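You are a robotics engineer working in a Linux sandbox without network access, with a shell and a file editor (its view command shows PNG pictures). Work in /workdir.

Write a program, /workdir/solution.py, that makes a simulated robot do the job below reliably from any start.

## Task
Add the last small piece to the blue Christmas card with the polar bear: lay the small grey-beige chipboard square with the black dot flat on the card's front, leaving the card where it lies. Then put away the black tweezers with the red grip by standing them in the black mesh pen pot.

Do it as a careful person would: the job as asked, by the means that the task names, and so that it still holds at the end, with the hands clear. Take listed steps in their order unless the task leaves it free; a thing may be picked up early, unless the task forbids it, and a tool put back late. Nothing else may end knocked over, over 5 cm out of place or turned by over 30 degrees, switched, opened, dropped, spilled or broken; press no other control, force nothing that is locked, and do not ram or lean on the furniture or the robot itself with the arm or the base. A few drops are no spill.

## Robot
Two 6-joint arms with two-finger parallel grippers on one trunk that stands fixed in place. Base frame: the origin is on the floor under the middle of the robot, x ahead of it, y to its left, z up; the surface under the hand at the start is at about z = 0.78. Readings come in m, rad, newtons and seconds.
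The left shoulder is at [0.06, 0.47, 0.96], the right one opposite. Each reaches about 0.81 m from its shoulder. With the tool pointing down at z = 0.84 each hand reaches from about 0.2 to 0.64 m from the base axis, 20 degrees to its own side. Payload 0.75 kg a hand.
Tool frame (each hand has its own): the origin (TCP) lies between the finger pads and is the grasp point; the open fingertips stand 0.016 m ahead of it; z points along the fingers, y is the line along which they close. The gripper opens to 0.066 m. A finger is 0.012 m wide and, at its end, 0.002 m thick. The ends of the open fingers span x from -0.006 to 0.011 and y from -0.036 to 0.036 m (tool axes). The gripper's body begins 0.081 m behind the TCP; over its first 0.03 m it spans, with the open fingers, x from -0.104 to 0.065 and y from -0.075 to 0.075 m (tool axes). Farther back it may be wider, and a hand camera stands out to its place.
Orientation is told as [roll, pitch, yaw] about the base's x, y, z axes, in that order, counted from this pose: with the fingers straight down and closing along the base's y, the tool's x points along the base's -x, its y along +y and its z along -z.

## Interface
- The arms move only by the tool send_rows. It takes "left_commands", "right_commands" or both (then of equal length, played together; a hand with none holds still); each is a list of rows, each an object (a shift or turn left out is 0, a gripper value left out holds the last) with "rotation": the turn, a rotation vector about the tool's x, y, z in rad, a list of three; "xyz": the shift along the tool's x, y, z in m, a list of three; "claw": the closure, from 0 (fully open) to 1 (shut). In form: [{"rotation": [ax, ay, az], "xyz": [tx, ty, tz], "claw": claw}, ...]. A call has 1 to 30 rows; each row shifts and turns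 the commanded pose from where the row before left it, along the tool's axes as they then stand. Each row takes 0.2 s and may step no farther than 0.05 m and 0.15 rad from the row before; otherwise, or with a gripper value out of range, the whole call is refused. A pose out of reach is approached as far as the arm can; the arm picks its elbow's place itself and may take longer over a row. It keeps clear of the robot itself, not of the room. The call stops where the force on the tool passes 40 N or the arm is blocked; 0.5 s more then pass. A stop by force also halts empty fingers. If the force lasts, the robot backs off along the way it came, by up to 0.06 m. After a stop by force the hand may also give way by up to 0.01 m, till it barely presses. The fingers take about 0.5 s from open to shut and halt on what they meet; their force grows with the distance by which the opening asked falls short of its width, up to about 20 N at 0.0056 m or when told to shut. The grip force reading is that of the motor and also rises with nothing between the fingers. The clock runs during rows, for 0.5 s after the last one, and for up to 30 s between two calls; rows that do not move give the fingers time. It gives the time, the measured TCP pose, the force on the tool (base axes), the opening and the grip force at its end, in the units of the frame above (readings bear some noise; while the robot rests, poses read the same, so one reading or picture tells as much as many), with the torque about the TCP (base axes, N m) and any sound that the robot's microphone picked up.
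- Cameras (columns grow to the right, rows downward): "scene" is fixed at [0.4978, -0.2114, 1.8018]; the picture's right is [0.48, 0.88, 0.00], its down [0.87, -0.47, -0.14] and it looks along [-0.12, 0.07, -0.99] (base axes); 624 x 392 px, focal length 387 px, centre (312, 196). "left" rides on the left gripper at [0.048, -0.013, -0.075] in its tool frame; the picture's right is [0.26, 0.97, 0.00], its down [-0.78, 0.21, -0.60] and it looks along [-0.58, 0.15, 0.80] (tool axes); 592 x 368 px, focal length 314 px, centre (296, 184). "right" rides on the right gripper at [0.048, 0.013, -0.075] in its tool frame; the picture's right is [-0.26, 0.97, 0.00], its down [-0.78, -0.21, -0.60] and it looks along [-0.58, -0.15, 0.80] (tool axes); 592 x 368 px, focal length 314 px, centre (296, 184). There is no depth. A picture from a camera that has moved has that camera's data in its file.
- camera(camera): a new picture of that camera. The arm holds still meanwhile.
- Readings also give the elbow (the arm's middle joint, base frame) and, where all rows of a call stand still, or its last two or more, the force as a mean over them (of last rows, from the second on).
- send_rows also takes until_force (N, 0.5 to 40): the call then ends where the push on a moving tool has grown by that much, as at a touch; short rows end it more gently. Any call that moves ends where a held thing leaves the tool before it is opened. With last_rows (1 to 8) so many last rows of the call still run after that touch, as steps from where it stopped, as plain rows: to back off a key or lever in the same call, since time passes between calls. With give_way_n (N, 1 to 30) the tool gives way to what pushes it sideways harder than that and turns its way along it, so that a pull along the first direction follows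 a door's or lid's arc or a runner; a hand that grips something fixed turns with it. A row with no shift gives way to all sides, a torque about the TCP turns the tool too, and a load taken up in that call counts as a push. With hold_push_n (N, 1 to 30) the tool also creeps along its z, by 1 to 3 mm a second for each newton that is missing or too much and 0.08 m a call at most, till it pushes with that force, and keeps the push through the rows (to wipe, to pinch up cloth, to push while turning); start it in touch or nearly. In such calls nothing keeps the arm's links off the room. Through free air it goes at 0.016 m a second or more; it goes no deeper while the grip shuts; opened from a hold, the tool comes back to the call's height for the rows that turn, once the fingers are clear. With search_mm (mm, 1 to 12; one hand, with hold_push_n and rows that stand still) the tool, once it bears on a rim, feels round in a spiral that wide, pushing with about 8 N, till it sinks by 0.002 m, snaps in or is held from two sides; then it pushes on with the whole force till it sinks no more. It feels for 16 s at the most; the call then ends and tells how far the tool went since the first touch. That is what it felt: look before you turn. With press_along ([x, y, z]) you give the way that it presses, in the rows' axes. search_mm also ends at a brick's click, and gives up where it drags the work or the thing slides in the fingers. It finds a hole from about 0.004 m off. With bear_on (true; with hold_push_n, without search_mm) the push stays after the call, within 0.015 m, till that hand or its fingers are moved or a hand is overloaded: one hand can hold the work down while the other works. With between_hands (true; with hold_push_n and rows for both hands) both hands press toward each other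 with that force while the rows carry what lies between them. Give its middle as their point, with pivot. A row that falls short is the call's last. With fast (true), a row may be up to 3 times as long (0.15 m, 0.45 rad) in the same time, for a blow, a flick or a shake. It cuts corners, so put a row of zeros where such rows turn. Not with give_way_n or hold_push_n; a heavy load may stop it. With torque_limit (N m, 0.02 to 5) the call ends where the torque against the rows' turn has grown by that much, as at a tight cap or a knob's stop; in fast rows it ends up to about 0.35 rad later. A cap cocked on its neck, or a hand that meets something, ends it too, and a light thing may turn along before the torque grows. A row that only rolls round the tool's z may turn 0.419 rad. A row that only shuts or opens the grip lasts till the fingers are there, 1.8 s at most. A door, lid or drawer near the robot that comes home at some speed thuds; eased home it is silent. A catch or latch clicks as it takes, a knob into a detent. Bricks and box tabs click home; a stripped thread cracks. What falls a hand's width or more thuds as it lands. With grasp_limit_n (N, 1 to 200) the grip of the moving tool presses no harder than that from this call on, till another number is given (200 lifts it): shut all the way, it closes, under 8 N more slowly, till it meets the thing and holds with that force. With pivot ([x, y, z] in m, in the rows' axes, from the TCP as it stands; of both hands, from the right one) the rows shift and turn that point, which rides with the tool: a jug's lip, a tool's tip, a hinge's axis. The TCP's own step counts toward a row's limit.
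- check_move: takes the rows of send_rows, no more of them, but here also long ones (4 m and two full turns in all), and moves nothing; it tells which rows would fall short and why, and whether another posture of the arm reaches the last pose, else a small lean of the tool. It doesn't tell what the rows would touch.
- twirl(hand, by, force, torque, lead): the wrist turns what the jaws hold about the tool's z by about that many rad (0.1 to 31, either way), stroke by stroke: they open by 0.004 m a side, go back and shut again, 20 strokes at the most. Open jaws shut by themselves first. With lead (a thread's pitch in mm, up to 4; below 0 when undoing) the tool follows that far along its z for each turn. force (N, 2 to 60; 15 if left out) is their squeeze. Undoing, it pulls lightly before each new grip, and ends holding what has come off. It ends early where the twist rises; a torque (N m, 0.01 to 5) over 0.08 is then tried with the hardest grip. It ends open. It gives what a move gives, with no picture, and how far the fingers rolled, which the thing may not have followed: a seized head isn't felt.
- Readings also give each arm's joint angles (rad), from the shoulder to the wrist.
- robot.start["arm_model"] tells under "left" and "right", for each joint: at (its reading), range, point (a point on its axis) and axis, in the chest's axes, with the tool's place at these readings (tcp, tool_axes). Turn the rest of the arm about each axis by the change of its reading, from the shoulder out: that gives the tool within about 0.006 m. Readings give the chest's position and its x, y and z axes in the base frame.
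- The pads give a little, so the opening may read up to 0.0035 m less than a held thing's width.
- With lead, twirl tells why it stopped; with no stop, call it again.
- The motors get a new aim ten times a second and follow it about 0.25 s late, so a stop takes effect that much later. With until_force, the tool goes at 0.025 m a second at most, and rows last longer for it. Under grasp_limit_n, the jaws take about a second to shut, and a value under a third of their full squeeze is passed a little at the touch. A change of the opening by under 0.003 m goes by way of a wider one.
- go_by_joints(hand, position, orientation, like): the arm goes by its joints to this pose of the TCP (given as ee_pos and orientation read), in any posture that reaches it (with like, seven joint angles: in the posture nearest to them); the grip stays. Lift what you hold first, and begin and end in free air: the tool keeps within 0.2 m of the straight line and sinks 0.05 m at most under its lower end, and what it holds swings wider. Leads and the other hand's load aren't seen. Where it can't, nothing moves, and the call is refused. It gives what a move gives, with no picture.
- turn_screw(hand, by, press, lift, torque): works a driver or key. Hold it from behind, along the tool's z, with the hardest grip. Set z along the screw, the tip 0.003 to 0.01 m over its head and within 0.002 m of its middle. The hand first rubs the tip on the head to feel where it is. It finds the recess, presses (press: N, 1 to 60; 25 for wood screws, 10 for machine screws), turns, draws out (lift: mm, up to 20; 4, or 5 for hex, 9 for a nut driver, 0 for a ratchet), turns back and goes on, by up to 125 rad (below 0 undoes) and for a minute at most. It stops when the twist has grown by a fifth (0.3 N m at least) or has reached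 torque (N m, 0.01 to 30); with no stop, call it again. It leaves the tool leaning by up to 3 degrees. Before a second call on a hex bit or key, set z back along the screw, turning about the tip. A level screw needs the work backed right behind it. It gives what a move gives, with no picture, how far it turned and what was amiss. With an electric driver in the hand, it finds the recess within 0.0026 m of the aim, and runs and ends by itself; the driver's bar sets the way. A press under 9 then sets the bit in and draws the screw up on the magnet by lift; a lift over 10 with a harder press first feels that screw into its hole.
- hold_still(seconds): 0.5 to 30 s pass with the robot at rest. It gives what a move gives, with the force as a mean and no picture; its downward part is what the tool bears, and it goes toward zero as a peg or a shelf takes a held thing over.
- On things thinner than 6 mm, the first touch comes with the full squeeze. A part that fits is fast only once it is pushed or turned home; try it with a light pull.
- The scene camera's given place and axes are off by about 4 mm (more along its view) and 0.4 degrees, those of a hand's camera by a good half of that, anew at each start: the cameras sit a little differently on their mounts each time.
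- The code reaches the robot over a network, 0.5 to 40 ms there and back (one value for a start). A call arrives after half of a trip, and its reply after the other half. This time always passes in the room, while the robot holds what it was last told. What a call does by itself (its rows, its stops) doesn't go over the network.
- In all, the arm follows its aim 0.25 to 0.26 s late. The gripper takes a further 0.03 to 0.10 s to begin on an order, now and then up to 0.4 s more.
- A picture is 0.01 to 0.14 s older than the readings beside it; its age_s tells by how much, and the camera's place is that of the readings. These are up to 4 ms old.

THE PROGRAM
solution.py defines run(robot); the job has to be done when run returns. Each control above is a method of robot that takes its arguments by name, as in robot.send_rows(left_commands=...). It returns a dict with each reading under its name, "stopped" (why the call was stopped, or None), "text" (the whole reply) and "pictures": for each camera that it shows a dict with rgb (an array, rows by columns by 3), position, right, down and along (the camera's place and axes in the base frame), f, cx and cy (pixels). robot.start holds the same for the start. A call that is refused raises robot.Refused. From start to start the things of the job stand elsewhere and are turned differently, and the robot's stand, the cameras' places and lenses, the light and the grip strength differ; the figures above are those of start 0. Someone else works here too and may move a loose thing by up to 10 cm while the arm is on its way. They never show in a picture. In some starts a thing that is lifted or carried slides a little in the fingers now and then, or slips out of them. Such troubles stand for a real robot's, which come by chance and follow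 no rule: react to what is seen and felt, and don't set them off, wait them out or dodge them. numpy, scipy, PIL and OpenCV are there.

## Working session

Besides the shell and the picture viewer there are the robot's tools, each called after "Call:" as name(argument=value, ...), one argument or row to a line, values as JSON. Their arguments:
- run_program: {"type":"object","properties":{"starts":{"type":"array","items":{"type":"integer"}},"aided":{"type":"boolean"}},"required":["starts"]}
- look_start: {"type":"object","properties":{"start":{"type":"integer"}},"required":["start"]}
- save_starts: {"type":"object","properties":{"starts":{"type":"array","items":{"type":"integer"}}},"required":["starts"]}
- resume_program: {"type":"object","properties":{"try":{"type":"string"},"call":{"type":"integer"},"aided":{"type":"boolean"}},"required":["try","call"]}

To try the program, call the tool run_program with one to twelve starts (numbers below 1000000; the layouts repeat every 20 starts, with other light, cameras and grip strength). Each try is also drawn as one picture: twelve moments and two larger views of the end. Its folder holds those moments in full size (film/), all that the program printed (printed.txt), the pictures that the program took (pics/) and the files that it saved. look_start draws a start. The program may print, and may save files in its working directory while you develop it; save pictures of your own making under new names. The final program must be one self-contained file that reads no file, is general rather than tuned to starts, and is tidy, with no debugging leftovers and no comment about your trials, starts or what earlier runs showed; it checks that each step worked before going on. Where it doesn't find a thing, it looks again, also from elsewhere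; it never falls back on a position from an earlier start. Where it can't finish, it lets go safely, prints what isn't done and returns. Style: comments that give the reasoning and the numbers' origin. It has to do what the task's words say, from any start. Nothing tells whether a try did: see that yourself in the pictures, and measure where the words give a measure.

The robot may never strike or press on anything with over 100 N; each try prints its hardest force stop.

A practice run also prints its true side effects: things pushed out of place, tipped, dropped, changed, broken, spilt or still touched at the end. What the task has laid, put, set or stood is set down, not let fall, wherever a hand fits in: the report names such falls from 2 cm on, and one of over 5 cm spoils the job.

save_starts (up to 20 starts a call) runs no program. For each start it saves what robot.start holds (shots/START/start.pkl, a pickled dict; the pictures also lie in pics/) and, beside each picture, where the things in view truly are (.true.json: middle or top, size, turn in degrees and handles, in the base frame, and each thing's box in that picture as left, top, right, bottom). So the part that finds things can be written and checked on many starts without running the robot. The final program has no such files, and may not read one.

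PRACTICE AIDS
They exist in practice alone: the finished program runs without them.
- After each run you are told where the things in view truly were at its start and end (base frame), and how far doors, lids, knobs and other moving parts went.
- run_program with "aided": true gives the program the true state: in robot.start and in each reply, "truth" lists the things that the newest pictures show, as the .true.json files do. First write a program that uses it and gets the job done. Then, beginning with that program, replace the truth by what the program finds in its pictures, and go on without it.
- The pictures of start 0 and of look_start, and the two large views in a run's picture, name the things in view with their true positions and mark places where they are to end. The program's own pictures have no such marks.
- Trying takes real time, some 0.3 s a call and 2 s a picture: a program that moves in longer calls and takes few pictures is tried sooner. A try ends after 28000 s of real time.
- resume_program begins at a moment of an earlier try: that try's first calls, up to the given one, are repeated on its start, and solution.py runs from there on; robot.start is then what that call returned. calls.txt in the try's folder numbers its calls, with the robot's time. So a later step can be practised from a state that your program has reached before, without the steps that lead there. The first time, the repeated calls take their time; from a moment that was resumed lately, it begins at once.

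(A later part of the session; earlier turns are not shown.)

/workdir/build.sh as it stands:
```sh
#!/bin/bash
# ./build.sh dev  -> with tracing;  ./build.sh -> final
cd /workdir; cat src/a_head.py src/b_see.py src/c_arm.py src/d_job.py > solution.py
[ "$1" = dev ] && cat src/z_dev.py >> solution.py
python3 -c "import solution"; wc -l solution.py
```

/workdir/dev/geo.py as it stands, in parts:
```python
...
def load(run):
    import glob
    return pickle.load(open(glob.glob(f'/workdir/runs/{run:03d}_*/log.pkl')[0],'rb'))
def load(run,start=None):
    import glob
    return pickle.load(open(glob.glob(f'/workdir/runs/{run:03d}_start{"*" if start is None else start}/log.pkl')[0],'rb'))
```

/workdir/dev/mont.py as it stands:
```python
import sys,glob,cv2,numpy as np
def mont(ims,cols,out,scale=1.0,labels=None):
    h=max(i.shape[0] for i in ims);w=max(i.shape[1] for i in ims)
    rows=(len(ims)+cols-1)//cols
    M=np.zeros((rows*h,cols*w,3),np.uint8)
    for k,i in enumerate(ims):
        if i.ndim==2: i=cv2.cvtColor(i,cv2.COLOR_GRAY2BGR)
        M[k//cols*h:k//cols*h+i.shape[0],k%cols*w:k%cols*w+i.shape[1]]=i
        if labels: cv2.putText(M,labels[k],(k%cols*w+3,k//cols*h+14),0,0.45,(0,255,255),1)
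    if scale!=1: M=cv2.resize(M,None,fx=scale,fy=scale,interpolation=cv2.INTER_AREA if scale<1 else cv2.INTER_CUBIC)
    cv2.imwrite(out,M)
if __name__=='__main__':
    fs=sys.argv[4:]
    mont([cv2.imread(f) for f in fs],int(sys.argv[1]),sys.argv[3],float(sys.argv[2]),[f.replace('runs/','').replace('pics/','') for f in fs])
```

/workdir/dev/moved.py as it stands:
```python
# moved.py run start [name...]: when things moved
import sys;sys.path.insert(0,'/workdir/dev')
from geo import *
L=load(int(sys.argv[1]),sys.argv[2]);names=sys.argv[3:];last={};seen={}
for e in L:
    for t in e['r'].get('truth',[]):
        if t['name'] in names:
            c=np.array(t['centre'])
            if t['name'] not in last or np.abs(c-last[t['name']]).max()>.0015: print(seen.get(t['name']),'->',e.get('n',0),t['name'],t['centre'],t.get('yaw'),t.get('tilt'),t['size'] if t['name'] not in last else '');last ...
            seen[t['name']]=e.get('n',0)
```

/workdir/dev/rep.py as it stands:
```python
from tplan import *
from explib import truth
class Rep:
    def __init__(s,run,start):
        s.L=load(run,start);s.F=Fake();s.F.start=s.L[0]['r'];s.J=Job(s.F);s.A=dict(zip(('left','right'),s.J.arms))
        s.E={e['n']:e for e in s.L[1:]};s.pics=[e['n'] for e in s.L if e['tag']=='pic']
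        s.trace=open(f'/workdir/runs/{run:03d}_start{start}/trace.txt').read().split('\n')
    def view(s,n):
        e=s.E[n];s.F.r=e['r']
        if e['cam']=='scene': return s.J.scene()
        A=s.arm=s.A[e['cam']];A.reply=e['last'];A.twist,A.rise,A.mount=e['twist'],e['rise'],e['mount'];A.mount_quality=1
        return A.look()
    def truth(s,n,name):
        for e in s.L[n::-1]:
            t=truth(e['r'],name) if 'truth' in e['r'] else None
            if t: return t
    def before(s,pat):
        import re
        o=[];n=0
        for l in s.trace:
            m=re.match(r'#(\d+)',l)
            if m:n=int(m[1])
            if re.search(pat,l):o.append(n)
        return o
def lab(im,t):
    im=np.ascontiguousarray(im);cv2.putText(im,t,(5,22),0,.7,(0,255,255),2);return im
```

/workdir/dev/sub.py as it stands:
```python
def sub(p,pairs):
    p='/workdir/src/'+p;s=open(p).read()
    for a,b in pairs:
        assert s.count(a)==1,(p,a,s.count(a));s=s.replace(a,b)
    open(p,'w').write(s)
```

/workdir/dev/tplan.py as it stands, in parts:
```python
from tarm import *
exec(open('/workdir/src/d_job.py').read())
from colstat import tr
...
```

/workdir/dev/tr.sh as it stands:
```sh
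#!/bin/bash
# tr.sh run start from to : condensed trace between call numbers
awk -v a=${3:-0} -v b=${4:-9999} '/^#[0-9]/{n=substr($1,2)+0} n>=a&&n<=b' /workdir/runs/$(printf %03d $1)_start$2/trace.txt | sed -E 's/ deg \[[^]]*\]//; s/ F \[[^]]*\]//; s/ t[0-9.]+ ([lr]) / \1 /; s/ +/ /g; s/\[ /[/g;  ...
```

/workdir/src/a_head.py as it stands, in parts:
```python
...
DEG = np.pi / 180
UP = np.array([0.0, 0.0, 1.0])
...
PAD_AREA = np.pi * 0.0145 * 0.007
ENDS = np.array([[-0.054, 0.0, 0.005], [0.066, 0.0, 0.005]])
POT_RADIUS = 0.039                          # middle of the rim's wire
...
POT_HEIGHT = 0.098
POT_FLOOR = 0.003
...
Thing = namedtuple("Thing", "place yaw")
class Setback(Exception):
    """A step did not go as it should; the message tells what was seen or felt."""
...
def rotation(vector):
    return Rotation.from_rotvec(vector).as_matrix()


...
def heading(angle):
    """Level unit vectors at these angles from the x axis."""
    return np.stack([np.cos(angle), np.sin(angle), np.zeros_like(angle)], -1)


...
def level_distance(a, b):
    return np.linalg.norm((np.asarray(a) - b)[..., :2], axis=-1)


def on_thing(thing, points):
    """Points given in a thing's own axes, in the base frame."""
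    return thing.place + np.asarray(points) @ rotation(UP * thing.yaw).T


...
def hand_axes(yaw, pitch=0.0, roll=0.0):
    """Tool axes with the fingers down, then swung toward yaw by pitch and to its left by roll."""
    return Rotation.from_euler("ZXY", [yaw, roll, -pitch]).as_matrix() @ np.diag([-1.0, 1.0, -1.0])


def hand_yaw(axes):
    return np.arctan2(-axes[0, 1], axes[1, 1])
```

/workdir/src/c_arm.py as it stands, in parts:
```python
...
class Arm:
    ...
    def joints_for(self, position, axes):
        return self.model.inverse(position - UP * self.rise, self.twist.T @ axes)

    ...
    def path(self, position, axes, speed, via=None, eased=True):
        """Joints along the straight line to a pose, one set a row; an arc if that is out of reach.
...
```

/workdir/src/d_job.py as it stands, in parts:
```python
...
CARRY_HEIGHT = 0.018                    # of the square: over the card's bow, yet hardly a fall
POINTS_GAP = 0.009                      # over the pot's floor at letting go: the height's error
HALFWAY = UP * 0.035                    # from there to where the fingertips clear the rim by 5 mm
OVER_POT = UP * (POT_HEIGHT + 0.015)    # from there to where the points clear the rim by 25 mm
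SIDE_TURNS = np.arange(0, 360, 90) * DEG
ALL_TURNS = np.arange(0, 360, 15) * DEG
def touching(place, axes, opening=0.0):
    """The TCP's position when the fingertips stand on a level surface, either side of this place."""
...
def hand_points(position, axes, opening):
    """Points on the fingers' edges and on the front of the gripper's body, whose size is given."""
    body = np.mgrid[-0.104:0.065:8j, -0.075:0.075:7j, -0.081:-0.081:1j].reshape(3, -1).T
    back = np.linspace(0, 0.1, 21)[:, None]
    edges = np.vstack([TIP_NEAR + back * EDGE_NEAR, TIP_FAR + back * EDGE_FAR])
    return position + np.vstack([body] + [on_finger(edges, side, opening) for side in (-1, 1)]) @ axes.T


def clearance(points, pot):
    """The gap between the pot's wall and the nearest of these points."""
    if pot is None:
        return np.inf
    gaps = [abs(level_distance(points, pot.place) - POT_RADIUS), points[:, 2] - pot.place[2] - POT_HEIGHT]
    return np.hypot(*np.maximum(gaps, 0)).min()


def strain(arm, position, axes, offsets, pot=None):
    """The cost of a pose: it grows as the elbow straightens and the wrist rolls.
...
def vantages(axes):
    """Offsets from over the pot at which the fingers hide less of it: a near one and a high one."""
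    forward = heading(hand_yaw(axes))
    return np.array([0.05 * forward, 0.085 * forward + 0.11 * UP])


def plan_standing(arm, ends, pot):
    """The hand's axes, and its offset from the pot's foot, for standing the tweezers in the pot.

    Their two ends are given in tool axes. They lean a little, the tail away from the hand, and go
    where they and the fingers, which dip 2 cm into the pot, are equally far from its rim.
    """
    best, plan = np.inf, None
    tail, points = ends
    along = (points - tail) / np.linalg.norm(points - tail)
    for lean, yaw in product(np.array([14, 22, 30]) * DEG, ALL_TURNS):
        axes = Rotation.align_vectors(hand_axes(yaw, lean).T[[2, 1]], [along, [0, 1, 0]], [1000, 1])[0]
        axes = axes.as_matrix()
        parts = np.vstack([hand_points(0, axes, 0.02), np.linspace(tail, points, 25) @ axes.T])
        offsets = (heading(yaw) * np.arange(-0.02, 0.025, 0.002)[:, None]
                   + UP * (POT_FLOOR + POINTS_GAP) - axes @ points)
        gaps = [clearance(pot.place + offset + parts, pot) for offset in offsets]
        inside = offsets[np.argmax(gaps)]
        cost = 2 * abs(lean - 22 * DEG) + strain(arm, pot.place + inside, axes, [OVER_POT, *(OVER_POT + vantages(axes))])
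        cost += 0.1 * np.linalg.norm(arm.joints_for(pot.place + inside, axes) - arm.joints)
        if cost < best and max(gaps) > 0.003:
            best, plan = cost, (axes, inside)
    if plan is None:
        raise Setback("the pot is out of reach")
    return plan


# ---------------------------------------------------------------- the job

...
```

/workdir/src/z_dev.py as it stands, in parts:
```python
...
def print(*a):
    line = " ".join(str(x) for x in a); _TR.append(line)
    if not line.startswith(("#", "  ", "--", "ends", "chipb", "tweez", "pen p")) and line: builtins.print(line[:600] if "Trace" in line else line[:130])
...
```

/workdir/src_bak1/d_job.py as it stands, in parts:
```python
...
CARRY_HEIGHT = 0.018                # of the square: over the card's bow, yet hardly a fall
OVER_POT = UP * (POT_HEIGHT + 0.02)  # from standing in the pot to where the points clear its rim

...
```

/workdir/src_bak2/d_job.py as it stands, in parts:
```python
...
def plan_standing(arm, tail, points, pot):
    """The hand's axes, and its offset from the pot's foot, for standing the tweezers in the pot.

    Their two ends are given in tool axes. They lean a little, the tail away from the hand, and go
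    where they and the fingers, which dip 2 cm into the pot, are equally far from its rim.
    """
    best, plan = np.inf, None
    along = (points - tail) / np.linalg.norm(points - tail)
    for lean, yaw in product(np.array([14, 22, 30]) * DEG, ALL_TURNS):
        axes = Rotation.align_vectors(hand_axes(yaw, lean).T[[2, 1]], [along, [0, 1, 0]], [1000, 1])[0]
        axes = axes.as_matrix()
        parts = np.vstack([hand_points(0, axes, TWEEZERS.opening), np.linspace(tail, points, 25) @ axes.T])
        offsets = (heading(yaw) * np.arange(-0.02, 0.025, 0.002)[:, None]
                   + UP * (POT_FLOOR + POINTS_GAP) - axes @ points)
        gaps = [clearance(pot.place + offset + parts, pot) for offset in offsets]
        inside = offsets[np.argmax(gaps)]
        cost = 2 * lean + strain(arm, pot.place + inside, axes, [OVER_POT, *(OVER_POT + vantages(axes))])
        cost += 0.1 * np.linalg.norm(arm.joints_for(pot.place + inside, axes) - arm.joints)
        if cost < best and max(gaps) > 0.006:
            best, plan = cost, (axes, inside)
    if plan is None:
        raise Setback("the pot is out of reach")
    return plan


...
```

```bash
cd /workdir/dev && cat > endst.py <<'EOF'
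from rep import *
import glob
for d in sorted(glob.glob('/workdir/runs/*')):
    run,start=int(d.split('/')[-1][:3]),d.split('start')[-1]
    if run not in eval(sys.argv[1]): continue
    L=load(run,start);seq=[];pot=None;sq=None;bot=[];cap=[]
    for e in L:
        if 'truth' not in e['r']: continue
        t=truth(e['r'],'tweezers');pot=truth(e['r'],'pen pot') or pot;sq=truth(e['r'],'chipboard square') or sq
        for l,nm in ((bot,'glue bottle'),(cap,'pick cap')):
            if truth(e['r'],nm): l.append(truth(e['r'],nm)['centre'])
        if t and e['tag']!='pic': seq.append((e['r']['right_grasp_force'],t,pot))
        elif t: end=t
    i=[k for k,s in enumerate(seq) if s[0]>8][-1];t,p=seq[i][1:]
    f=lambda t,p:'off %s foot %d top %d'%(((np.array(t['centre'])-p['centre'])[:2]*1e3).round(),*(np.array(t['foot_top_z'])*1e3-780))
    g=[k for k,s in enumerate(seq) if s[0]>12][0]
    print(run,start,'held',f(t,p),'| end',f(end,pot),'cz',end['centre'][2],'| sq tilt',sq['tilt'],'| grip yaw',seq[g][1]['yaw'],'tilt',seq[g][1]['tilt'],'bottle %.0f cap %.0f'%tuple(1e3*level_distance(l[0],np.array(l[-1])) for l in (bot,cap)))
EOF
python3 endst.py "(11,12)"; cd ..; python3 - <<'EOF'
import sys;sys.path.insert(0,'/workdir/dev')
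from geo import *
ims=[];lab=[]
for s in (0,1,22,27):
    L=load(12,s);P=[e for e in L if e['tag']=='pic' and e['cam']=='right']
    for e in P[-3:]:
        ims.append((255*(e['r']['pictures']['right']['rgb'][...,::-1]/255.)**.7).astype('uint8').copy());lab.append(f"s{s} #{e['n']}")
mont(ims,3,'/tmp/a.png',.7,lab)
EOF
```

```text
11 0 held off [  4. -15.] foot 20 top 138 | end off [-2. -9.] foot -4 top 105 cz 0.831 | sq tilt 0 | grip yaw -105.0 tilt 7 bottle 5 cap 5
11 1 held off [ -4. -14.] foot 17 top 133 | end off [-8. -7.] foot -4 top 105 cz 0.831 | sq tilt 0 | grip yaw -103.0 tilt 7 bottle 5 cap 18
11 16 held off [ -1. -20.] foot 20 top 137 | end off [-1. -3.] foot -4 top 104 cz 0.83 | sq tilt 0 | grip yaw -134.0 tilt 3 bottle 6 cap 119
11 3 held off [  4. -14.] foot 17 top 133 | end off [ 1. -9.] foot -3 top 105 cz 0.831 | sq tilt 0 | grip yaw -103.0 tilt 8 bottle 6 cap 0
11 5 held off [  5. -12.] foot 16 top 132 | end off [ 0. -5.] foot -4 top 104 cz 0.83 | sq tilt 0 | grip yaw -103.0 tilt 8 bottle 4 cap 0
11 8 held off [  3. -16.] foot 14 top 130 | end off [ -5. -10.] foot -4 top 106 cz 0.831 | sq tilt 0 | grip yaw -102.0 tilt 9 bottle 1 cap 0
12 0 held off [  5. -14.] foot 18 top 136 | end off [  6. -21.] foot 1 top 118 cz 0.839 | sq tilt 0 | grip yaw -104.0 tilt 7 bottle 6 cap 0
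12 1 held off [ -2. -13.] foot 17 top 134 | end off [-8. -7.] foot -4 top 105 cz 0.831 | sq tilt 0 | grip yaw -107.0 tilt 6 bottle 6 cap 0
12 16 held off [  0. -17.] foot 14 top 130 | end off [-5. -7.] foot -4 top 106 cz 0.831 | sq tilt 0 | grip yaw -105.0 tilt 13 bottle 6 cap 0
12 22 held off [ -4. -17.] foot 12 top 128 | end off [ -5. -18.] foot 0 top 115 cz 0.837 | sq tilt 0 | grip yaw -104.0 tilt 6 bottle 4 cap 0
12 27 held off [  3. -21.] foot 19 top 133 | end off [-4. -8.] foot -4 top 105 cz 0.83 | sq tilt 0 | grip yaw -105.0 tilt 11 bottle 6 cap 0
12 30 held off [  1. -18.] foot 7 top 118 | end off [-3. -4.] foot -4 top 105 cz 0.83 | sq tilt 0 | grip yaw -110.0 tilt 8 bottle 3 cap 0
```

View /tmp/a.png

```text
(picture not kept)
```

```bash
cd /workdir && cat > /tmp/e.py <<'EOF'
import sys;sys.path.insert(0,'/workdir/dev')
from sub import sub
sub('a_head.py',[("[[-0.054, 0.0, 0.005], [0.066, 0.0, 0.005]]","[[-0.057, 0.0, 0.005], [0.063, 0.0, 0.005]]")])
sub('d_job.py',[
("POINTS_GAP = 0.009 ","POINTS_GAP = 0.003 "),
("HALFWAY = UP * 0.035 ","HALFWAY = UP * 0.04  "),
("OVER_POT = UP * (POT_HEIGHT + 0.015)","OVER_POT = UP * (POT_HEIGHT + 0.02) "),
("cost = 2 * abs(lean - 22 * DEG) + strain(","cost = 2 * lean + strain("),
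("max(gaps) > 0.003","max(gaps) > 0.002"),
])
EOF
python3 /tmp/e.py && ./build.sh dev && cd dev && cat > /tmp/t.py <<'EOF'
import sys;sys.path.insert(0,'/workdir/dev')
from rep import *
pot=Thing(np.array([.4,-.3,.78]),0)
for pitch in (42,34,26):
  ax=hand_axes(1.2,pitch*DEG,-8*DEG);w=Thing(np.array([.69,-.19,.786]),hand_yaw(ax));p=touching(w.place,ax,.026);tail,points=(on_thing(w,ENDS)-p)@ax;along=(points-tail)/.12
  for lean in (8,14,18,22,30):
    axes=Rotation.align_vectors(hand_axes(0,lean*DEG).T[[2,1]],[along,[0,1,0]],[1000,1])[0].as_matrix()
    H=hand_points(0,axes,.02);T=np.linspace(tail,points,25)@axes.T
    offs=heading(0.)*np.arange(-.03,.025,.002)[:,None]+UP*(POT_FLOOR+POINTS_GAP)-axes@points
    g=[clearance(pot.place+o+np.vstack([H,T]),pot) for o in offs];o=offs[np.argmax(g)];u=(o+axes@points)[0]
    print(pitch,lean,'gap %.1f points u %.0f final lean %.0f'%(max(g)*1e3,u*1e3,np.degrees(np.arctan2(u+.035,.095))))
EOF
python3 /tmp/t.py
```

```text
1293 solution.py
42 8 gap 2.1 points u 14 final lean 27
42 14 gap 4.0 points u -12 final lean 14
42 18 gap 5.0 points u -4 final lean 18
42 22 gap 5.6 points u 4 final lean 22
42 30 gap 5.2 points u 20 final lean 30
34 8 gap 2.3 points u -12 final lean 14
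34 14 gap 2.1 points u 6 final lean 23
34 18 gap 2.0 points u 2 final lean 21
34 22 gap 2.0 points u 8 final lean 24
34 30 gap 2.0 points u 16 final lean 28
26 8 gap 2.2 points u -2 final lean 19
26 14 gap 2.3 points u 10 final lean 25
26 18 gap 2.2 points u 20 final lean 30
26 22 gap 2.1 points u 10 final lean 25
26 30 gap 1.6 points u 16 final lean 28
```

```bash
cd /workdir && cat > /tmp/e.py <<'EOF'
import sys;sys.path.insert(0,'/workdir/dev')
from sub import sub
s=open('/workdir/src/d_job.py').read()
a=s.index("def plan_standing");b=s.index("# ---------------------------------------------------------------- the job")
s=s[:a]+'''def plan_standing(arm, ends, pot):
    """The hand's axes, and its offset from the pot's foot, for standing the tweezers in the pot.

    Their two ends are given in tool axes. They lean away from the hand as they will rest against
    the rim, steeply enough not to slide. The fingers dip 3 cm into the pot: they go where they are
    4 mm clear of its wall, and as low as that allows, down to where the points are on its floor.
    """
    tail, points = ends
    along = (points - tail) / np.linalg.norm(points - tail)
    axes = Rotation.align_vectors(hand_axes(0.0, 16 * DEG).T[[2, 1]], [along, [0, 1, 0]], [1000, 1])[0]
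    axes = axes.as_matrix()
    parts = pot.place + np.vstack([hand_points(0, axes, 0.02), np.linspace(tail, points, 25) @ axes.T])
    offsets = np.mgrid[-0.02:0.021:0.002, 0:1, 0.003:0.02:0.003].reshape(3, -1).T + UP * POT_FLOOR - axes @ points
    inside = max(offsets, key=lambda offset: min(clearance(parts + offset, pot), 0.004) - 0.05 * offset[2])

    def cost(turn):
        pose = pot.place + turn @ inside, turn @ axes
        travel = np.linalg.norm(arm.joints_for(*pose) - arm.joints)
        return 0.1 * travel + strain(arm, *pose, [OVER_POT, *(OVER_POT + vantages(turn @ axes))])

    turn = min(rotation(ALL_TURNS[:, None] * UP), key=cost)
    if cost(turn) == np.inf:
        raise Setback("the pot is out of reach")
    return turn @ axes, turn @ inside


'''+s[b:]
import re
s=re.sub(r"POINTS_GAP = .*\n","",s)
s=s.replace("# from there to where the fingertips clear the rim by 5 mm","# from the tweezers' stand to where the fingertips are over the rim").replace("# from there to where the points clear the rim by 25 mm","# and to where the points clear the rim by 25 mm")
open('/workdir/src/d_job.py','w').write(s)
EOF
python3 /tmp/e.py && ./build.sh dev && cd dev && python3 tplan.py | sed -n '1p;8p;9p'
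```

```text
1292 solution.py
0 r 10 el 1.19 1.73 0 0.2 | r (68, 42, -8) [1.07 0.84] 0.0 (-45, -32, 0) [0.3 0.5 1.8 0.5 1.3 0.8] [-6.  6.  6.] 4 0.1
7 l 28 el 1.90 1.02 0 0.2 | r (68, 42, -12) [1.11 0.76] 0.0 (-30, -32, 0) [0.4 0.3 2.  0.5 1.2 0.7] [-7.  4.  6.] 4 0.1
8 r 28 el 0.76 1.99 0 0.2 | r (68, 42, -8) [1.07 0.83] 0.1 (-60, -32, 0) [0.2 0.5 1.7 0.6 1.2 1. ] [-4.  7.  6.] 4 0.1
```

Call:
run_program(
  starts=[26,29,31,32,33,34,35,37],
  aided=true,
)

```text
start 26: the program ran to its end; ended at 189 s after 119 calls; force stops 0; side effects: none; picture: runs/013_start26/film.png
truly, at the start (base frame, m): chipboard square middle [0.379, 0.224, 0.781], turned -124.0 degrees; tweezers middle [0.688, -0.189, 0.791], turned -99.0 degrees; pen pot middle [0.442, -0.39, 0.829], turned -121.0 degrees; card front middle [0.384, 0.001, 0.782], turned to -0.0 degrees (shut 0.0, open 172.0); ribbon bow middle [0.412, 0.015, 0.786], turned to -0.0 degrees (shut -4.0, open 60.0); ribbon bow middle [0.431, 0.039, 0.783], turned to -4.5 degrees (shut -9.0, open 60.0); wax pick middle [0.587, 0.013, 0.79], turned 99.0 degrees
truly, at the end (base frame, m): chipboard square middle [0.378, -0.024, 0.785], turned -149.0 degrees; tweezers middle [0.44, -0.409, 0.84], turned -92.0 degrees; pen pot middle [0.438, -0.386, 0.829], turned -120.0 degrees; tweezer grip middle [0.44, -0.407, 0.849], turned to -0.0 degrees (shut 0.0, open 4.0); card offcut middle [0.525, 0.594, 0.784], turned -95.0 degrees; card offcut middle [0.525, 0.618, 0.784], turned -91.0 degrees; scrap tray middle [0.525, 0.63, 0.792], turned -90.0 degrees; card offcut middle [0.525, 0.642, 0.784], turned -87.0 degrees; card offcut middle [0.525, 0.666, 0.784], turned -83.0 degrees
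truly, parts that move: card front turns from 0 (shut) to 172 (open) degrees: -0 at the start, -0 to -0 on the way, -0 at the end; ribbon bow turns from -4 (shut) to 60 (open) degrees: -0 at the start, -4 to -0 on the way, -4 at the end; ribbon bow turns from -9 (shut) to 60 (open) degrees: -4.5 at the start, -4.5 to -4.3 on the way, -4.3 at the end; tweezer grip turns from 0 (shut) to 4 (open) degrees: -0 at the start, -0 to 1.6 on the way, -0 at the end; sequin box lid turns from 0 (shut) to 150 (open) degrees: -0 at the start, -0 to -0 on the way, -0 at the end; ribbon bow turns from -4 (shut) to 60 (open) degrees: -4 at the start, -4 to -4 on the way, -4 at the end; ribbon bow turns from -9 (shut) to 60 (open) degrees: -4.3 at the start, -4.3 to -4.2 on the way, -4.2 at the end; ribbon bow turns from -4 (shut) to 60 (open) degrees: -4 at the start, -4 to -4 on the way, -4 at the end
Setback: stopped in row 17 (left hand): the held thing left the tool; the commanded pose is now the measured one

start 29: the program ran to its end; ended at 144 s after 86 calls; force stops 0; side effects: none; picture: runs/013_start29/film.png
truly, at the start (base frame, m): chipboard square middle [0.369, 0.217, 0.781], turned 180.0 degrees; tweezers middle [0.688, -0.189, 0.791], turned -99.0 degrees; pen pot middle [0.339, -0.24, 0.829], turned 168.0 degrees; ribbon bow middle [0.38, -0.062, 0.783], turned to -4.5 degrees (shut -9.0, open 60.0); ribbon bow middle [0.376, -0.032, 0.786], turned to -0.0 degrees (shut -4.0, open 60.0); card front middle [0.385, -0.002, 0.782], turned to -0.0 degrees (shut 0.0, open 172.0); wax pick middle [0.587, 0.013, 0.79], turned 99.0 degrees; feathery paper snowflake middle [0.637, -0.182, 0.786], turned -72.0 degrees; pick cap middle [0.641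, -0.229, 0.791], turned 69.0 degrees; pointed paper snowflake middle [0.608, -0.33, 0.786], turned -82.0 degrees
truly, at the end (base frame, m): chipboard square middle [0.37, 0.014, 0.785], turned -106.0 degrees; tweezers middle [0.338, -0.251, 0.831], turned 10.0 degrees; pen pot middle [0.333, -0.241, 0.829], turned 169.0 degrees; tweezer grip middle [0.339, -0.245, 0.838], turned to -0.0 degrees (shut 0.0, open 4.0); card offcut middle [0.525, 0.594, 0.784], turned -95.0 degrees; card offcut middle [0.525, 0.618, 0.784], turned -91.0 degrees; scrap tray middle [0.525, 0.63, 0.792], turned -90.0 degrees; card offcut middle [0.525, 0.642, 0.784], turned -87.0 degrees; card offcut middle [0.525, 0.666, 0.784], turned -83.0 degrees
truly, parts that move: ribbon bow turns from -9 (shut) to 60 (open) degrees: -4.5 at the start, -4.5 to -4.1 on the way, -4.1 at the end; ribbon bow turns from -4 (shut) to 60 (open) degrees: -0 at the start, -0 to -0 on the way, 0 at the end; card front turns from 0 (shut) to 172 (open) degrees: -0 at the start, -0 to -0 on the way, -0 at the end; tweezer grip turns from 0 (shut) to 4 (open) degrees: -0 at the start, -0 to 0.4 on the way, -0 at the end; sequin box lid turns from 0 (shut) to 150 (open) degrees: -0 at the start, -0 to -0 on the way, -0 at the end; ribbon bow turns from -4 (shut) to 60 (open) degrees: 0.1 at the start, 0.1 to 0.1 on the way, 0.1 at the end; ribbon bow turns from -9 (shut) to 60 (open) degrees: -4.5 at the start, -4.5 to -4.5 on the way, -4.5 at the end; ribbon bow turns from -9 (shut) to 60 (open) degrees: -4.5 at the start, -4.5 to -4.5 on the way, -4.5 at the end

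start 31: the program ran to its end; ended at 109 s after 67 calls; force stops 0; side effects: none; picture: runs/013_start31/film.png
truly, at the start (base frame, m): chipboard square middle [0.371, 0.196, 0.781], turned 51.0 degrees; tweezers middle [0.688, -0.189, 0.791], turned -99.0 degrees; pen pot middle [0.385, -0.243, 0.829], turned -127.0 degrees; card front middle [0.377, 0.033, 0.782], turned to -0.0 degrees (shut 0.0, open 172.0); ribbon bow middle [0.382, 0.003, 0.786], turned to -0.0 degrees (shut -4.0, open 60.0); ribbon bow middle [0.399, -0.023, 0.783], turned to -4.5 degrees (shut -9.0, open 60.0); wax pick middle [0.587, 0.013, 0.79], turned 99.0 degrees; feathery paper snowflake middle [0.637, -0.182, 0.786], turned -72.0 degrees; pick cap middle [0.641, -0.229, 0.791], turned 69.0 degrees
truly, at the end (base frame, m): chipboard square middle [0.361, 0.043, 0.785], turned 11.0 degrees; christmas card middle [0.379, 0.033, 0.78], turned 102.0 degrees; tweezers middle [0.389, -0.245, 0.83], turned 13.0 degrees; pen pot middle [0.385, -0.239, 0.829], turned -126.0 degrees; tweezer grip middle [0.39, -0.241, 0.838], turned to -0.0 degrees (shut 0.0, open 4.0); card offcut middle [0.525, 0.594, 0.784], turned -95.0 degrees; card offcut middle [0.525, 0.618, 0.784], turned -91.0 degrees; scrap tray middle [0.525, 0.63, 0.792], turned -90.0 degrees; card offcut middle [0.525, 0.642, 0.784], turned -87.0 degrees; card offcut middle [0.525, 0.666, 0.784], turned -83.0 degrees
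truly, parts that move: card front turns from 0 (shut) to 172 (open) degrees: -0 at the start, -0 to -0 on the way, -0 at the end; ribbon bow turns from -4 (shut) to 60 (open) degrees: -0 at the start, -0 to 0.1 on the way, 0.1 at the end; ribbon bow turns from -9 (shut) to 60 (open) degrees: -4.5 at the start, -4.5 to -4.3 on the way, -4.5 at the end; tweezer grip turns from 0 (shut) to 4 (open) degrees: -0 at the start, -0 to 0.3 on the way, -0 at the end; ribbon bow turns from -4 (shut) to 60 (open) degrees: 1.4 at the start, 1 to 1.4 on the way, 1 at the end; ribbon bow turns from -9 (shut) to 60 (open) degrees: -4.5 at the start, -4.5 to -4.5 on the way, -4.5 at the end; sequin box lid turns from 0 (shut) to 150 (open) degrees: -0 at the start, -0 to -0 on the way, -0 at the end

start 32: the program ran to its end; ended at 435 s after 222 calls; force stops 0; side effects: pen pot tipped; pen pot was pushed out of place; picture: runs/013_start32/film.png
truly, at the start (base frame, m): chipboard square middle [0.388, 0.224, 0.781], turned 176.0 degrees; tweezers middle [0.688, -0.189, 0.791], turned -99.0 degrees; pen pot middle [0.406, -0.375, 0.829], turned -6.0 degrees; ribbon bow middle [0.375, -0.032, 0.786], turned to -0.0 degrees (shut -4.0, open 60.0); card front middle [0.387, -0.004, 0.782], turned to -0.0 degrees (shut 0.0, open 172.0); ribbon bow middle [0.375, -0.063, 0.783], turned to -4.5 degrees (shut -9.0, open 60.0); wax pick middle [0.587, 0.013, 0.79], turned 99.0 degrees
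truly, at the end (base frame, m): chipboard square middle [0.381, 0.012, 0.785], turned 159.0 degrees; tweezers middle [0.719, -0.168, 0.794], turned -145.0 degrees; pen pot middle [0.524, -0.257, 0.825], turned -74.0 degrees; card offcut middle [0.525, 0.594, 0.784], turned -95.0 degrees; card offcut middle [0.525, 0.618, 0.784], turned -91.0 degrees; scrap tray middle [0.525, 0.63, 0.792], turned -90.0 degrees; card offcut middle [0.525, 0.642, 0.784], turned -87.0 degrees; card offcut middle [0.525, 0.666, 0.784], turned -83.0 degrees
truly, parts that move: ribbon bow turns from -4 (shut) to 60 (open) degrees: -0 at the start, -3.4 to -0 on the way, -3.4 at the end; card front turns from 0 (shut) to 172 (open) degrees: -0 at the start, -0 to -0 on the way, -0 at the end; ribbon bow turns from -9 (shut) to 60 (open) degrees: -4.5 at the start, -4.5 to -4.2 on the way, -4.5 at the end; tweezer grip turns from 0 (shut) to 4 (open) degrees: -0 at the start, -0 to -0 on the way, -0 at the end; sequin box lid turns from 0 (shut) to 150 (open) degrees: -0 at the start, -0 to -0 on the way, -0 at the end; ribbon bow turns from -9 (shut) to 60 (open) degrees: -4.5 at the start, -4.5 to -4.5 on the way, -4.5 at the end; ribbon bow turns from -4 (shut) to 60 (open) degrees: -3.4 at the start, -3.4 to -3.4 on the way, -3.4 at the end
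Setback: the right arm fell short
Setback: no hand can get at the tweezers
Setback: no hand can get at the tweezers
Setback: no hand can get at the tweezers
Setback: the right hand is held up on its way
Setback: no hand can get at the tweezers
Setback: no hand can get at the tweezers
Setback: no hand can get at the tweezers
Not done: the tweezers are not seen in the pot. The square is on the card.

start 33: the program ran to its end; ended at 144 s after 90 calls; force stops 0; side effects: none; picture: runs/013_start33/film.png
truly, at the start (base frame, m): chipboard square middle [0.378, 0.184, 0.781], turned -26.0 degrees; tweezers middle [0.688, -0.189, 0.791], turned -99.0 degrees; pen pot middle [0.393, -0.297, 0.829], turned 166.0 degrees; ribbon bow middle [0.321, 0.051, 0.783], turned to -4.5 degrees (shut -9.0, open 60.0); ribbon bow middle [0.351, 0.056, 0.786], turned to -0.0 degrees (shut -4.0, open 60.0); card front middle [0.381, 0.048, 0.782], turned to -0.0 degrees (shut 0.0, open 172.0); wax pick middle [0.587, 0.013, 0.79], turned 99.0 degrees; pointed paper snowflake middle [0.608, -0.33, 0.786], turned -82.0 degrees; pick cap middle [0.641, -0.229, 0.791], turned 69.0 degrees; feathery paper snowflake middle [0.637, -0.182, 0.786], turned -72.0 degrees; pointed paper snowflake middle [0.661, -0.228, 0.786], turned -70.0 degrees
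truly, at the end (base frame, m): chipboard square middle [0.394, 0.057, 0.785], turned -17.0 degrees; tweezers middle [0.402, -0.315, 0.837], turned -34.0 degrees; pen pot middle [0.396, -0.296, 0.829], turned 166.0 degrees; tweezer grip middle [0.402, -0.312, 0.846], turned to -0.0 degrees (shut 0.0, open 4.0); card offcut middle [0.525, 0.594, 0.784], turned -95.0 degrees; card offcut middle [0.525, 0.618, 0.784], turned -91.0 degrees; scrap tray middle [0.525, 0.63, 0.792], turned -90.0 degrees; card offcut middle [0.525, 0.642, 0.784], turned -87.0 degrees; card offcut middle [0.525, 0.666, 0.784], turned -83.0 degrees
truly, parts that move: ribbon bow turns from -9 (shut) to 60 (open) degrees: -4.5 at the start, -4.5 to -4.5 on the way, -4.5 at the end; ribbon bow turns from -4 (shut) to 60 (open) degrees: -0 at the start, -3.9 to -0 on the way, -3.9 at the end; card front turns from 0 (shut) to 172 (open) degrees: -0 at the start, -0 to -0 on the way, -0 at the end; tweezer grip turns from 0 (shut) to 4 (open) degrees: -0 at the start, -0 to 0.3 on the way, -0 at the end; sequin box lid turns from 0 (shut) to 150 (open) degrees: -0 at the start, -0 to -0 on the way, -0 at the end; ribbon bow turns from -9 (shut) to 60 (open) degrees: -3.5 at the start, -3.5 to -3.5 on the way, -3.5 at the end; ribbon bow turns from -4 (shut) to 60 (open) degrees: -3.5 at the start, -3.5 to -3.5 on the way, -3.5 at the end; ribbon bow turns from -9 (shut) to 60 (open) degrees: -4.3 at the start, -4.5 to -4.3 on the way, -4.5 at the end

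start 34: the program ran to its end; ended at 134 s after 78 calls; force stops 0; side effects: none; picture: runs/013_start34/film.png
truly, at the start (base frame, m): chipboard square middle [0.381, 0.2, 0.781], turned 156.0 degrees; tweezers middle [0.688, -0.189, 0.791], turned -99.0 degrees; pen pot middle [0.363, -0.388, 0.829], turned -135.0 degrees; ribbon bow middle [0.369, 0.043, 0.786], turned to -0.0 degrees (shut -4.0, open 60.0); ribbon bow middle [0.356, 0.071, 0.783], turned to -4.5 degrees (shut -9.0, open 60.0); card front middle [0.371, 0.012, 0.782], turned to -0.0 degrees (shut 0.0, open 172.0); wax pick middle [0.587, 0.013, 0.79], turned 99.0 degrees; pointed paper snowflake middle [0.608, -0.33, 0.786], turned -82.0 degrees
truly, at the end (base frame, m): chipboard square middle [0.382, 0.006, 0.785], turned 94.0 degrees; tweezers middle [0.366, -0.394, 0.831], turned -22.0 degrees; pen pot middle [0.366, -0.385, 0.829], turned -135.0 degrees; tweezer grip middle [0.37, -0.39, 0.838], turned to -0.0 degrees (shut 0.0, open 4.0); card offcut middle [0.525, 0.594, 0.784], turned -95.0 degrees; card offcut middle [0.525, 0.618, 0.784], turned -91.0 degrees; scrap tray middle [0.525, 0.63, 0.792], turned -90.0 degrees; card offcut middle [0.525, 0.642, 0.784], turned -87.0 degrees; card offcut middle [0.525, 0.666, 0.784], turned -83.0 degrees
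truly, parts that move: ribbon bow turns from -4 (shut) to 60 (open) degrees: -0 at the start, -4 to -0 on the way, -4 at the end; ribbon bow turns from -9 (shut) to 60 (open) degrees: -4.5 at the start, -4.5 to -4.1 on the way, -4.1 at the end; card front turns from 0 (shut) to 172 (open) degrees: -0 at the start, -0 to -0 on the way, -0 at the end; tweezer grip turns from 0 (shut) to 4 (open) degrees: -0 at the start, -0 to -0 on the way, -0 at the end; sequin box lid turns from 0 (shut) to 150 (open) degrees: -0 at the start, -0 to -0 on the way, -0 at the end; ribbon bow turns from -4 (shut) to 60 (open) degrees: -3.6 at the start, -4 to -0.2 on the way, -4 at the end; ribbon bow turns from -9 (shut) to 60 (open) degrees: -4.4 at the start, -4.5 to -4.4 on the way, -4.5 at the end; ribbon bow turns from -4 (shut) to 60 (open) degrees: -4 at the start, -4 to -4 on the way, -4 at the end

start 35: the program ran to its end; ended at 391 s after 224 calls; force stops 0; side effects: none; picture: runs/013_start35/film.png
truly, at the start (base frame, m): chipboard square middle [0.376, 0.131, 0.781], turned -87.0 degrees; tweezers middle [0.688, -0.189, 0.791], turned -99.0 degrees; pen pot middle [0.325, -0.316, 0.829], turned -51.0 degrees; ribbon bow middle [0.356, -0.03, 0.786], turned to -0.0 degrees (shut -4.0, open 60.0); ribbon bow middle [0.336, -0.053, 0.783], turned to -4.5 degrees (shut -9.0, open 60.0); card front middle [0.384, -0.017, 0.782], turned to -0.0 degrees (shut 0.0, open 172.0); wax pick middle [0.587, 0.013, 0.79], turned 99.0 degrees
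truly, at the end (base frame, m): chipboard square middle [0.384, 0.007, 0.785], turned -60.0 degrees; tweezers middle [0.322, -0.342, 0.831], turned -64.0 degrees; pen pot middle [0.328, -0.337, 0.829], turned -60.0 degrees; tweezer grip middle [0.328, -0.343, 0.837], turned to -0.0 degrees (shut 0.0, open 4.0); card offcut middle [0.525, 0.594, 0.784], turned -95.0 degrees; card offcut middle [0.525, 0.618, 0.784], turned -91.0 degrees; scrap tray middle [0.525, 0.63, 0.792], turned -90.0 degrees; card offcut middle [0.525, 0.642, 0.784], turned -87.0 degrees; card offcut middle [0.525, 0.666, 0.784], turned -83.0 degrees
truly, parts that move: ribbon bow turns from -4 (shut) to 60 (open) degrees: -0 at the start, -0 to 0.1 on the way, 0.1 at the end; ribbon bow turns from -9 (shut) to 60 (open) degrees: -4.5 at the start, -4.5 to -4.2 on the way, -4.5 at the end; card front turns from 0 (shut) to 172 (open) degrees: -0 at the start, -0 to -0 on the way, -0 at the end; tweezer grip turns from 0 (shut) to 4 (open) degrees: -0 at the start, -0 to -0 on the way, -0 at the end; sequin box lid turns from 0 (shut) to 150 (open) degrees: -0 at the start, -0 to -0 on the way, -0 at the end; ribbon bow turns from -9 (shut) to 60 (open) degrees: -4.2 at the start, -4.2 to -4.2 on the way, -4.2 at the end
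Setback: stopped in row 11 (left hand): the held thing left the tool; the commanded pose is now the measured one
Setback: stopped in row 5 (left hand): the held thing left the tool; the commanded pose is now the measured one
Setback: stopped in row 2 (right hand): the held thing left the tool; the commanded pose is now the measured one
Setback: the hand does not see the pot

start 37: the program ran to its end; ended at 113 s after 60 calls; force stops 0; side effects: none; picture: runs/013_start37/film.png
truly, at the start (base frame, m): chipboard square middle [0.384, 0.159, 0.781], turned 25.0 degrees; tweezers middle [0.688, -0.189, 0.791], turned -99.0 degrees; pen pot middle [0.371, -0.299, 0.829], turned -89.0 degrees; card front middle [0.381, -0.073, 0.782], turned to -0.0 degrees (shut 0.0, open 172.0); ribbon bow middle [0.41, -0.061, 0.786], turned to -0.0 degrees (shut -4.0, open 60.0); ribbon bow middle [0.431, -0.039, 0.783], turned to -4.5 degrees (shut -9.0, open 60.0); pointed paper snowflake middle [0.608, -0.33, 0.786], turned -82.0 degrees; pick cap middle [0.641, -0.229, 0.791], turned 69.0 degrees; feathery paper snowflake middle [0.637, -0.182, 0.786], turned -72.0 degrees; wax pick middle [0.587, 0.013, 0.79], turned 99.0 degrees; pointed paper snowflake middle [0.661, -0.228, 0.786], turned -70.0 degrees; tweezer grip middle [0.686, -0.196, 0.796], turned to -0.0 degrees (shut 0.0, open 4.0)
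truly, at the end (base frame, m): chipboard square middle [0.38, -0.1, 0.785], turned 26.0 degrees; tweezers middle [0.369, -0.307, 0.831], turned -41.0 degrees; pen pot middle [0.372, -0.297, 0.829], turned -90.0 degrees; tweezer grip middle [0.372, -0.305, 0.839], turned to -0.0 degrees (shut 0.0, open 4.0); card offcut middle [0.525, 0.594, 0.784], turned -95.0 degrees; card offcut middle [0.525, 0.618, 0.784], turned -91.0 degrees; scrap tray middle [0.525, 0.63, 0.792], turned -90.0 degrees; card offcut middle [0.525, 0.642, 0.784], turned -87.0 degrees; card offcut middle [0.525, 0.666, 0.784], turned -83.0 degrees
truly, parts that move: card front turns from 0 (shut) to 172 (open) degrees: -0 at the start, -0 to -0 on the way, -0 at the end; ribbon bow turns from -4 (shut) to 60 (open) degrees: -0 at the start, -0 to 0.1 on the way, 0.1 at the end; ribbon bow turns from -9 (shut) to 60 (open) degrees: -4.5 at the start, -4.5 to -4.4 on the way, -4.5 at the end; tweezer grip turns from 0 (shut) to 4 (open) degrees: -0 at the start, -0 to 0.2 on the way, -0 at the end; sequin box lid turns from 0 (shut) to 150 (open) degrees: -0 at the start, -0 to -0 on the way, -0 at the end
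```

```bash
cd /workdir && python3 dev/moved.py 13 32 "pen pot" tweezers "glue bottle" | head -30; dev/tr.sh 13 32 34 999 | grep -n -m1 -B32 -A16 "fell short" | cut -d- -f2- | cut -c1-135
```

```text
None -> 0 tweezers [0.688, -0.189, 0.791] -99.0 2 [0.12, 0.017, 0.009]
None -> 0 pen pot [0.406, -0.375, 0.829] -6.0 0 [0.08, 0.08, 0.098]
None -> 19 glue bottle [0.73, -0.219, 0.811] 0.0 90 [0.051, 0.051, 0.125]
41 -> 42 glue bottle [0.735, -0.22, 0.812] -7.0 90 
50 -> 51 tweezers [0.69, -0.189, 0.791] -100.0 1 
57 -> 58 tweezers [0.691, -0.19, 0.805] -101.0 4 
58 -> 59 tweezers [0.653, -0.332, 0.847] -98.0 42 
59 -> 60 tweezers [0.413, -0.355, 0.96] -53.0 74 
61 -> 62 tweezers [0.407, -0.396, 0.884] -54.0 74 
63 -> 64 tweezers [0.411, -0.399, 0.85] -57.0 74 
63 -> 64 pen pot [0.408, -0.375, 0.83] -6.0 2 
67 -> 68 tweezers [0.405, -0.386, 0.833] -37.0 68 
67 -> 68 pen pot [0.411, -0.37, 0.829] -4.0 0 
68 -> 69 tweezers [0.408, -0.385, 0.834] -66.0 63 
68 -> 69 pen pot [0.42, -0.372, 0.829] -22.0 0 
70 -> 71 tweezers [0.399, -0.352, 0.881] -79.0 77 
70 -> 71 pen pot [0.414, -0.366, 0.829] -24.0 0 
71 -> 72 tweezers [0.411, -0.35, 0.893] -73.0 79 
72 -> 73 tweezers [0.65, -0.253, 0.908] -106.0 20 
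72 -> 73 pen pot [0.523, -0.257, 0.825] -75.0 89 
73 -> 74 tweezers [0.703, -0.171, 0.809] -107.0 21 
74 -> 75 tweezers [0.705, -0.17, 0.811] -107.0 21 
76 -> 77 tweezers [0.704, -0.17, 0.809] -107.0 21 
77 -> 78 tweezers [0.707, -0.169, 0.811] -108.0 20 
78 -> 79 tweezers [0.705, -0.17, 0.804] -108.0 20 
79 -> 80 tweezers [0.703, -0.169, 0.803] -108.0 19 
81 -> 82 tweezers [0.702, -0.167, 0.791] -108.0 10 
82 -> 83 tweezers [0.704, -0.167, 0.796] -107.0 10 
83 -> 84 tweezers [0.707, -0.167, 0.8] -108.0 11 
84 -> 85 tweezers [0.714, -0.167, 0.813] -108.0 12 
 find_tweezers [692.5 -194.4 786. ] y74.0
#38(0) r level twist [-1. -0.7 3.1] rise 1.0 w65.9/0.1 
 find_tweezers [689.9 -193.4 786. ] y78.0
#39(1) r open w28.1/0.0 
#40(1) r mv [.686 -.196 .819] err [-0.4 1.2 0.1] w28.1/0.0 
#41(1) r look w28.1/0.0 
 find_tweezers [691.1 -191.6 786. ] y76.0
#43(2) r touch_down to [.687 -.195 .807] err [2.9 0.6 2.7] w28.1/0.0 
#44(1) r look w28.1/0.0 
 find_tweezers [689. -195.8 786. ] y76.0
#48(4) r mv [.685 -.199 .819] err [-0.7 -1.4 -4.7] w28.1/0.0 
#49(1) r look w28.1/0.0 
 find_tweezers [688.5 -197.2 786. ] y76.0
#52(3) r touch_down to [.684 -.200 .807] err [0.4 1.4 0.2] w28.1/0.1 tweezers[0.69, -.189, 0.79] y-100.0 t0
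#53(1) r look w28.1/0.1 
 find_tweezers [690.6 -196.4 786. ] y74.0
#54(1) r open w14.8/3.8 tweezers[0.69, -0.19, .791] y-101.0 t4
#55(1) r open w14.8/3.8 
#55(2) r grip w14.8/3.8 
#56(1) r open w14.4/14.6 tweezers[.691, -0.19, .791] y-101.0 t5
#57(1) r open w14.4/14.7 tweezers[.691, -0.19, .791] y-101.0 t4
#57(2) r grip w14.4/14.7 
#58(1) r mv [.686 -.199 .825] err [-0.2 0.3 -3.6] w14.4/15.0 tweezers[.691, -0.19, .805] y-101.0 t4
#59(1) r mv [.651 -.327 .861] err [0.1 1.1 4. ] w14.4/14.6 tweezers[.653, -.332, .847] y-98.0 t42
#60(1) r mv [.415 -.338 .973] err [-2.6 -0.9 -0.9] w14.4/14.7 tweezers[.413, -.355, 0.96] y-53.0 t74
#61(1) r look w14.4/14.7 
 find_pot [408. -370. 780.] y0.0
#62(1) r mv [.407 -.380 .895] err [-0.9 0.8 0.5] w14.4/14.8 tweezers[.407, -.396, .884] y-54.0 t74
#63(1) r look w14.4/14.8 
 find_pot [408. -372. 780.] y0.0
#67(4) r mv [.407 -.382 .855] err [1.8 0.2 5.3] w14.4/14.4 tweezers[.411, -.398, .849] y-55.0 t76 pen pot[.408, -.374, .831] y-5.0 t3
#68(1) r open w21.5/0.1 ! tweezers[.405, -.386, .833] y-37.0 t68 pen pot[.411, -0.37, .829] y-4.0 t0
39:Setback: the right arm fell short
#69(1) r open w9.7/16.4 tweezers[.408, -.385, .834] y-66.0 t63 pen pot[0.42, -.372, .829] y-22.0 t0
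#70(1) r open w9.7/16.2 pen pot[0.42, -.372, .829] y-23.0 t0
#70(2) r grip w9.7/16.2 
#72(2) r mv [.408 -.342 0.93 ] err [1.1 0.3 -5.7] w9.4/14.8 tweezers[.411, -0.35, .893] y-73.0 t79 pen pot[.414, -.366, .829] y-24.0 t0
#73(1) r mv [.635 -.283 0.93 ] err [2.9 0.4 -1.5] w9.0/14.3 tweezers[0.65, -.253, .908] y-106.0 t20 pen pot[.523, -.257, .825] y-75.0 t
#77(4) r mv [.685 -.199 .827] err [6.5 0.9 2.4] w9.0/14.4 tweezers[.704, -0.17, .809] y-107.0 t21
#81(4) r mv [.685 -.199 .816] err [4.1 1.4 7.5] w9.0/13.3 tweezers[.702, -.169, .804] y-107.0 t19
#84(3) r touch_down to [.685 -.199 .809] err [8.3 1.4 5.8] w9.0/12.8 tweezers[.707, -.167, 0.8] y-108.0 t11
#88(4) r mv [.693 -.197 .816] err [7.1 0.2 11.5] w8.6/12.8 ! tweezers[.714, -.166, .813] y-108.0 t12
#89(1) r open w8.6/12.3 tweezers[.714, -.167, .812] y-108.0 t12
#89(1) r grip w8.6/12.3 
#93(4) r mv [.685 -.199 .827] err [3.1 0.1 -2.2] w9.0/12.7 tweezers[.701, -.168, .809] y-107.0 t10
#94(1) r mv [.685 -.199 .816] err [3.8 0.7 -1. ] w9.0/13.1 tweezers[.702, -.167, 0.8] y-107.0 t10
#97(3) r touch_down to [.685 -.199 .809] err [8.1 0.2 1.6] w9.0/12.5 tweezers[.706, -.168, .796] y-107.0 t11
#101(4) r mv [.693 -.199 .811] err [8.2 0.7 13.2] w9.0/12.7 ! tweezers[.715, -.167, 0.81] y-108.0 t12
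#102(1) r open w9.0/12.9 
```

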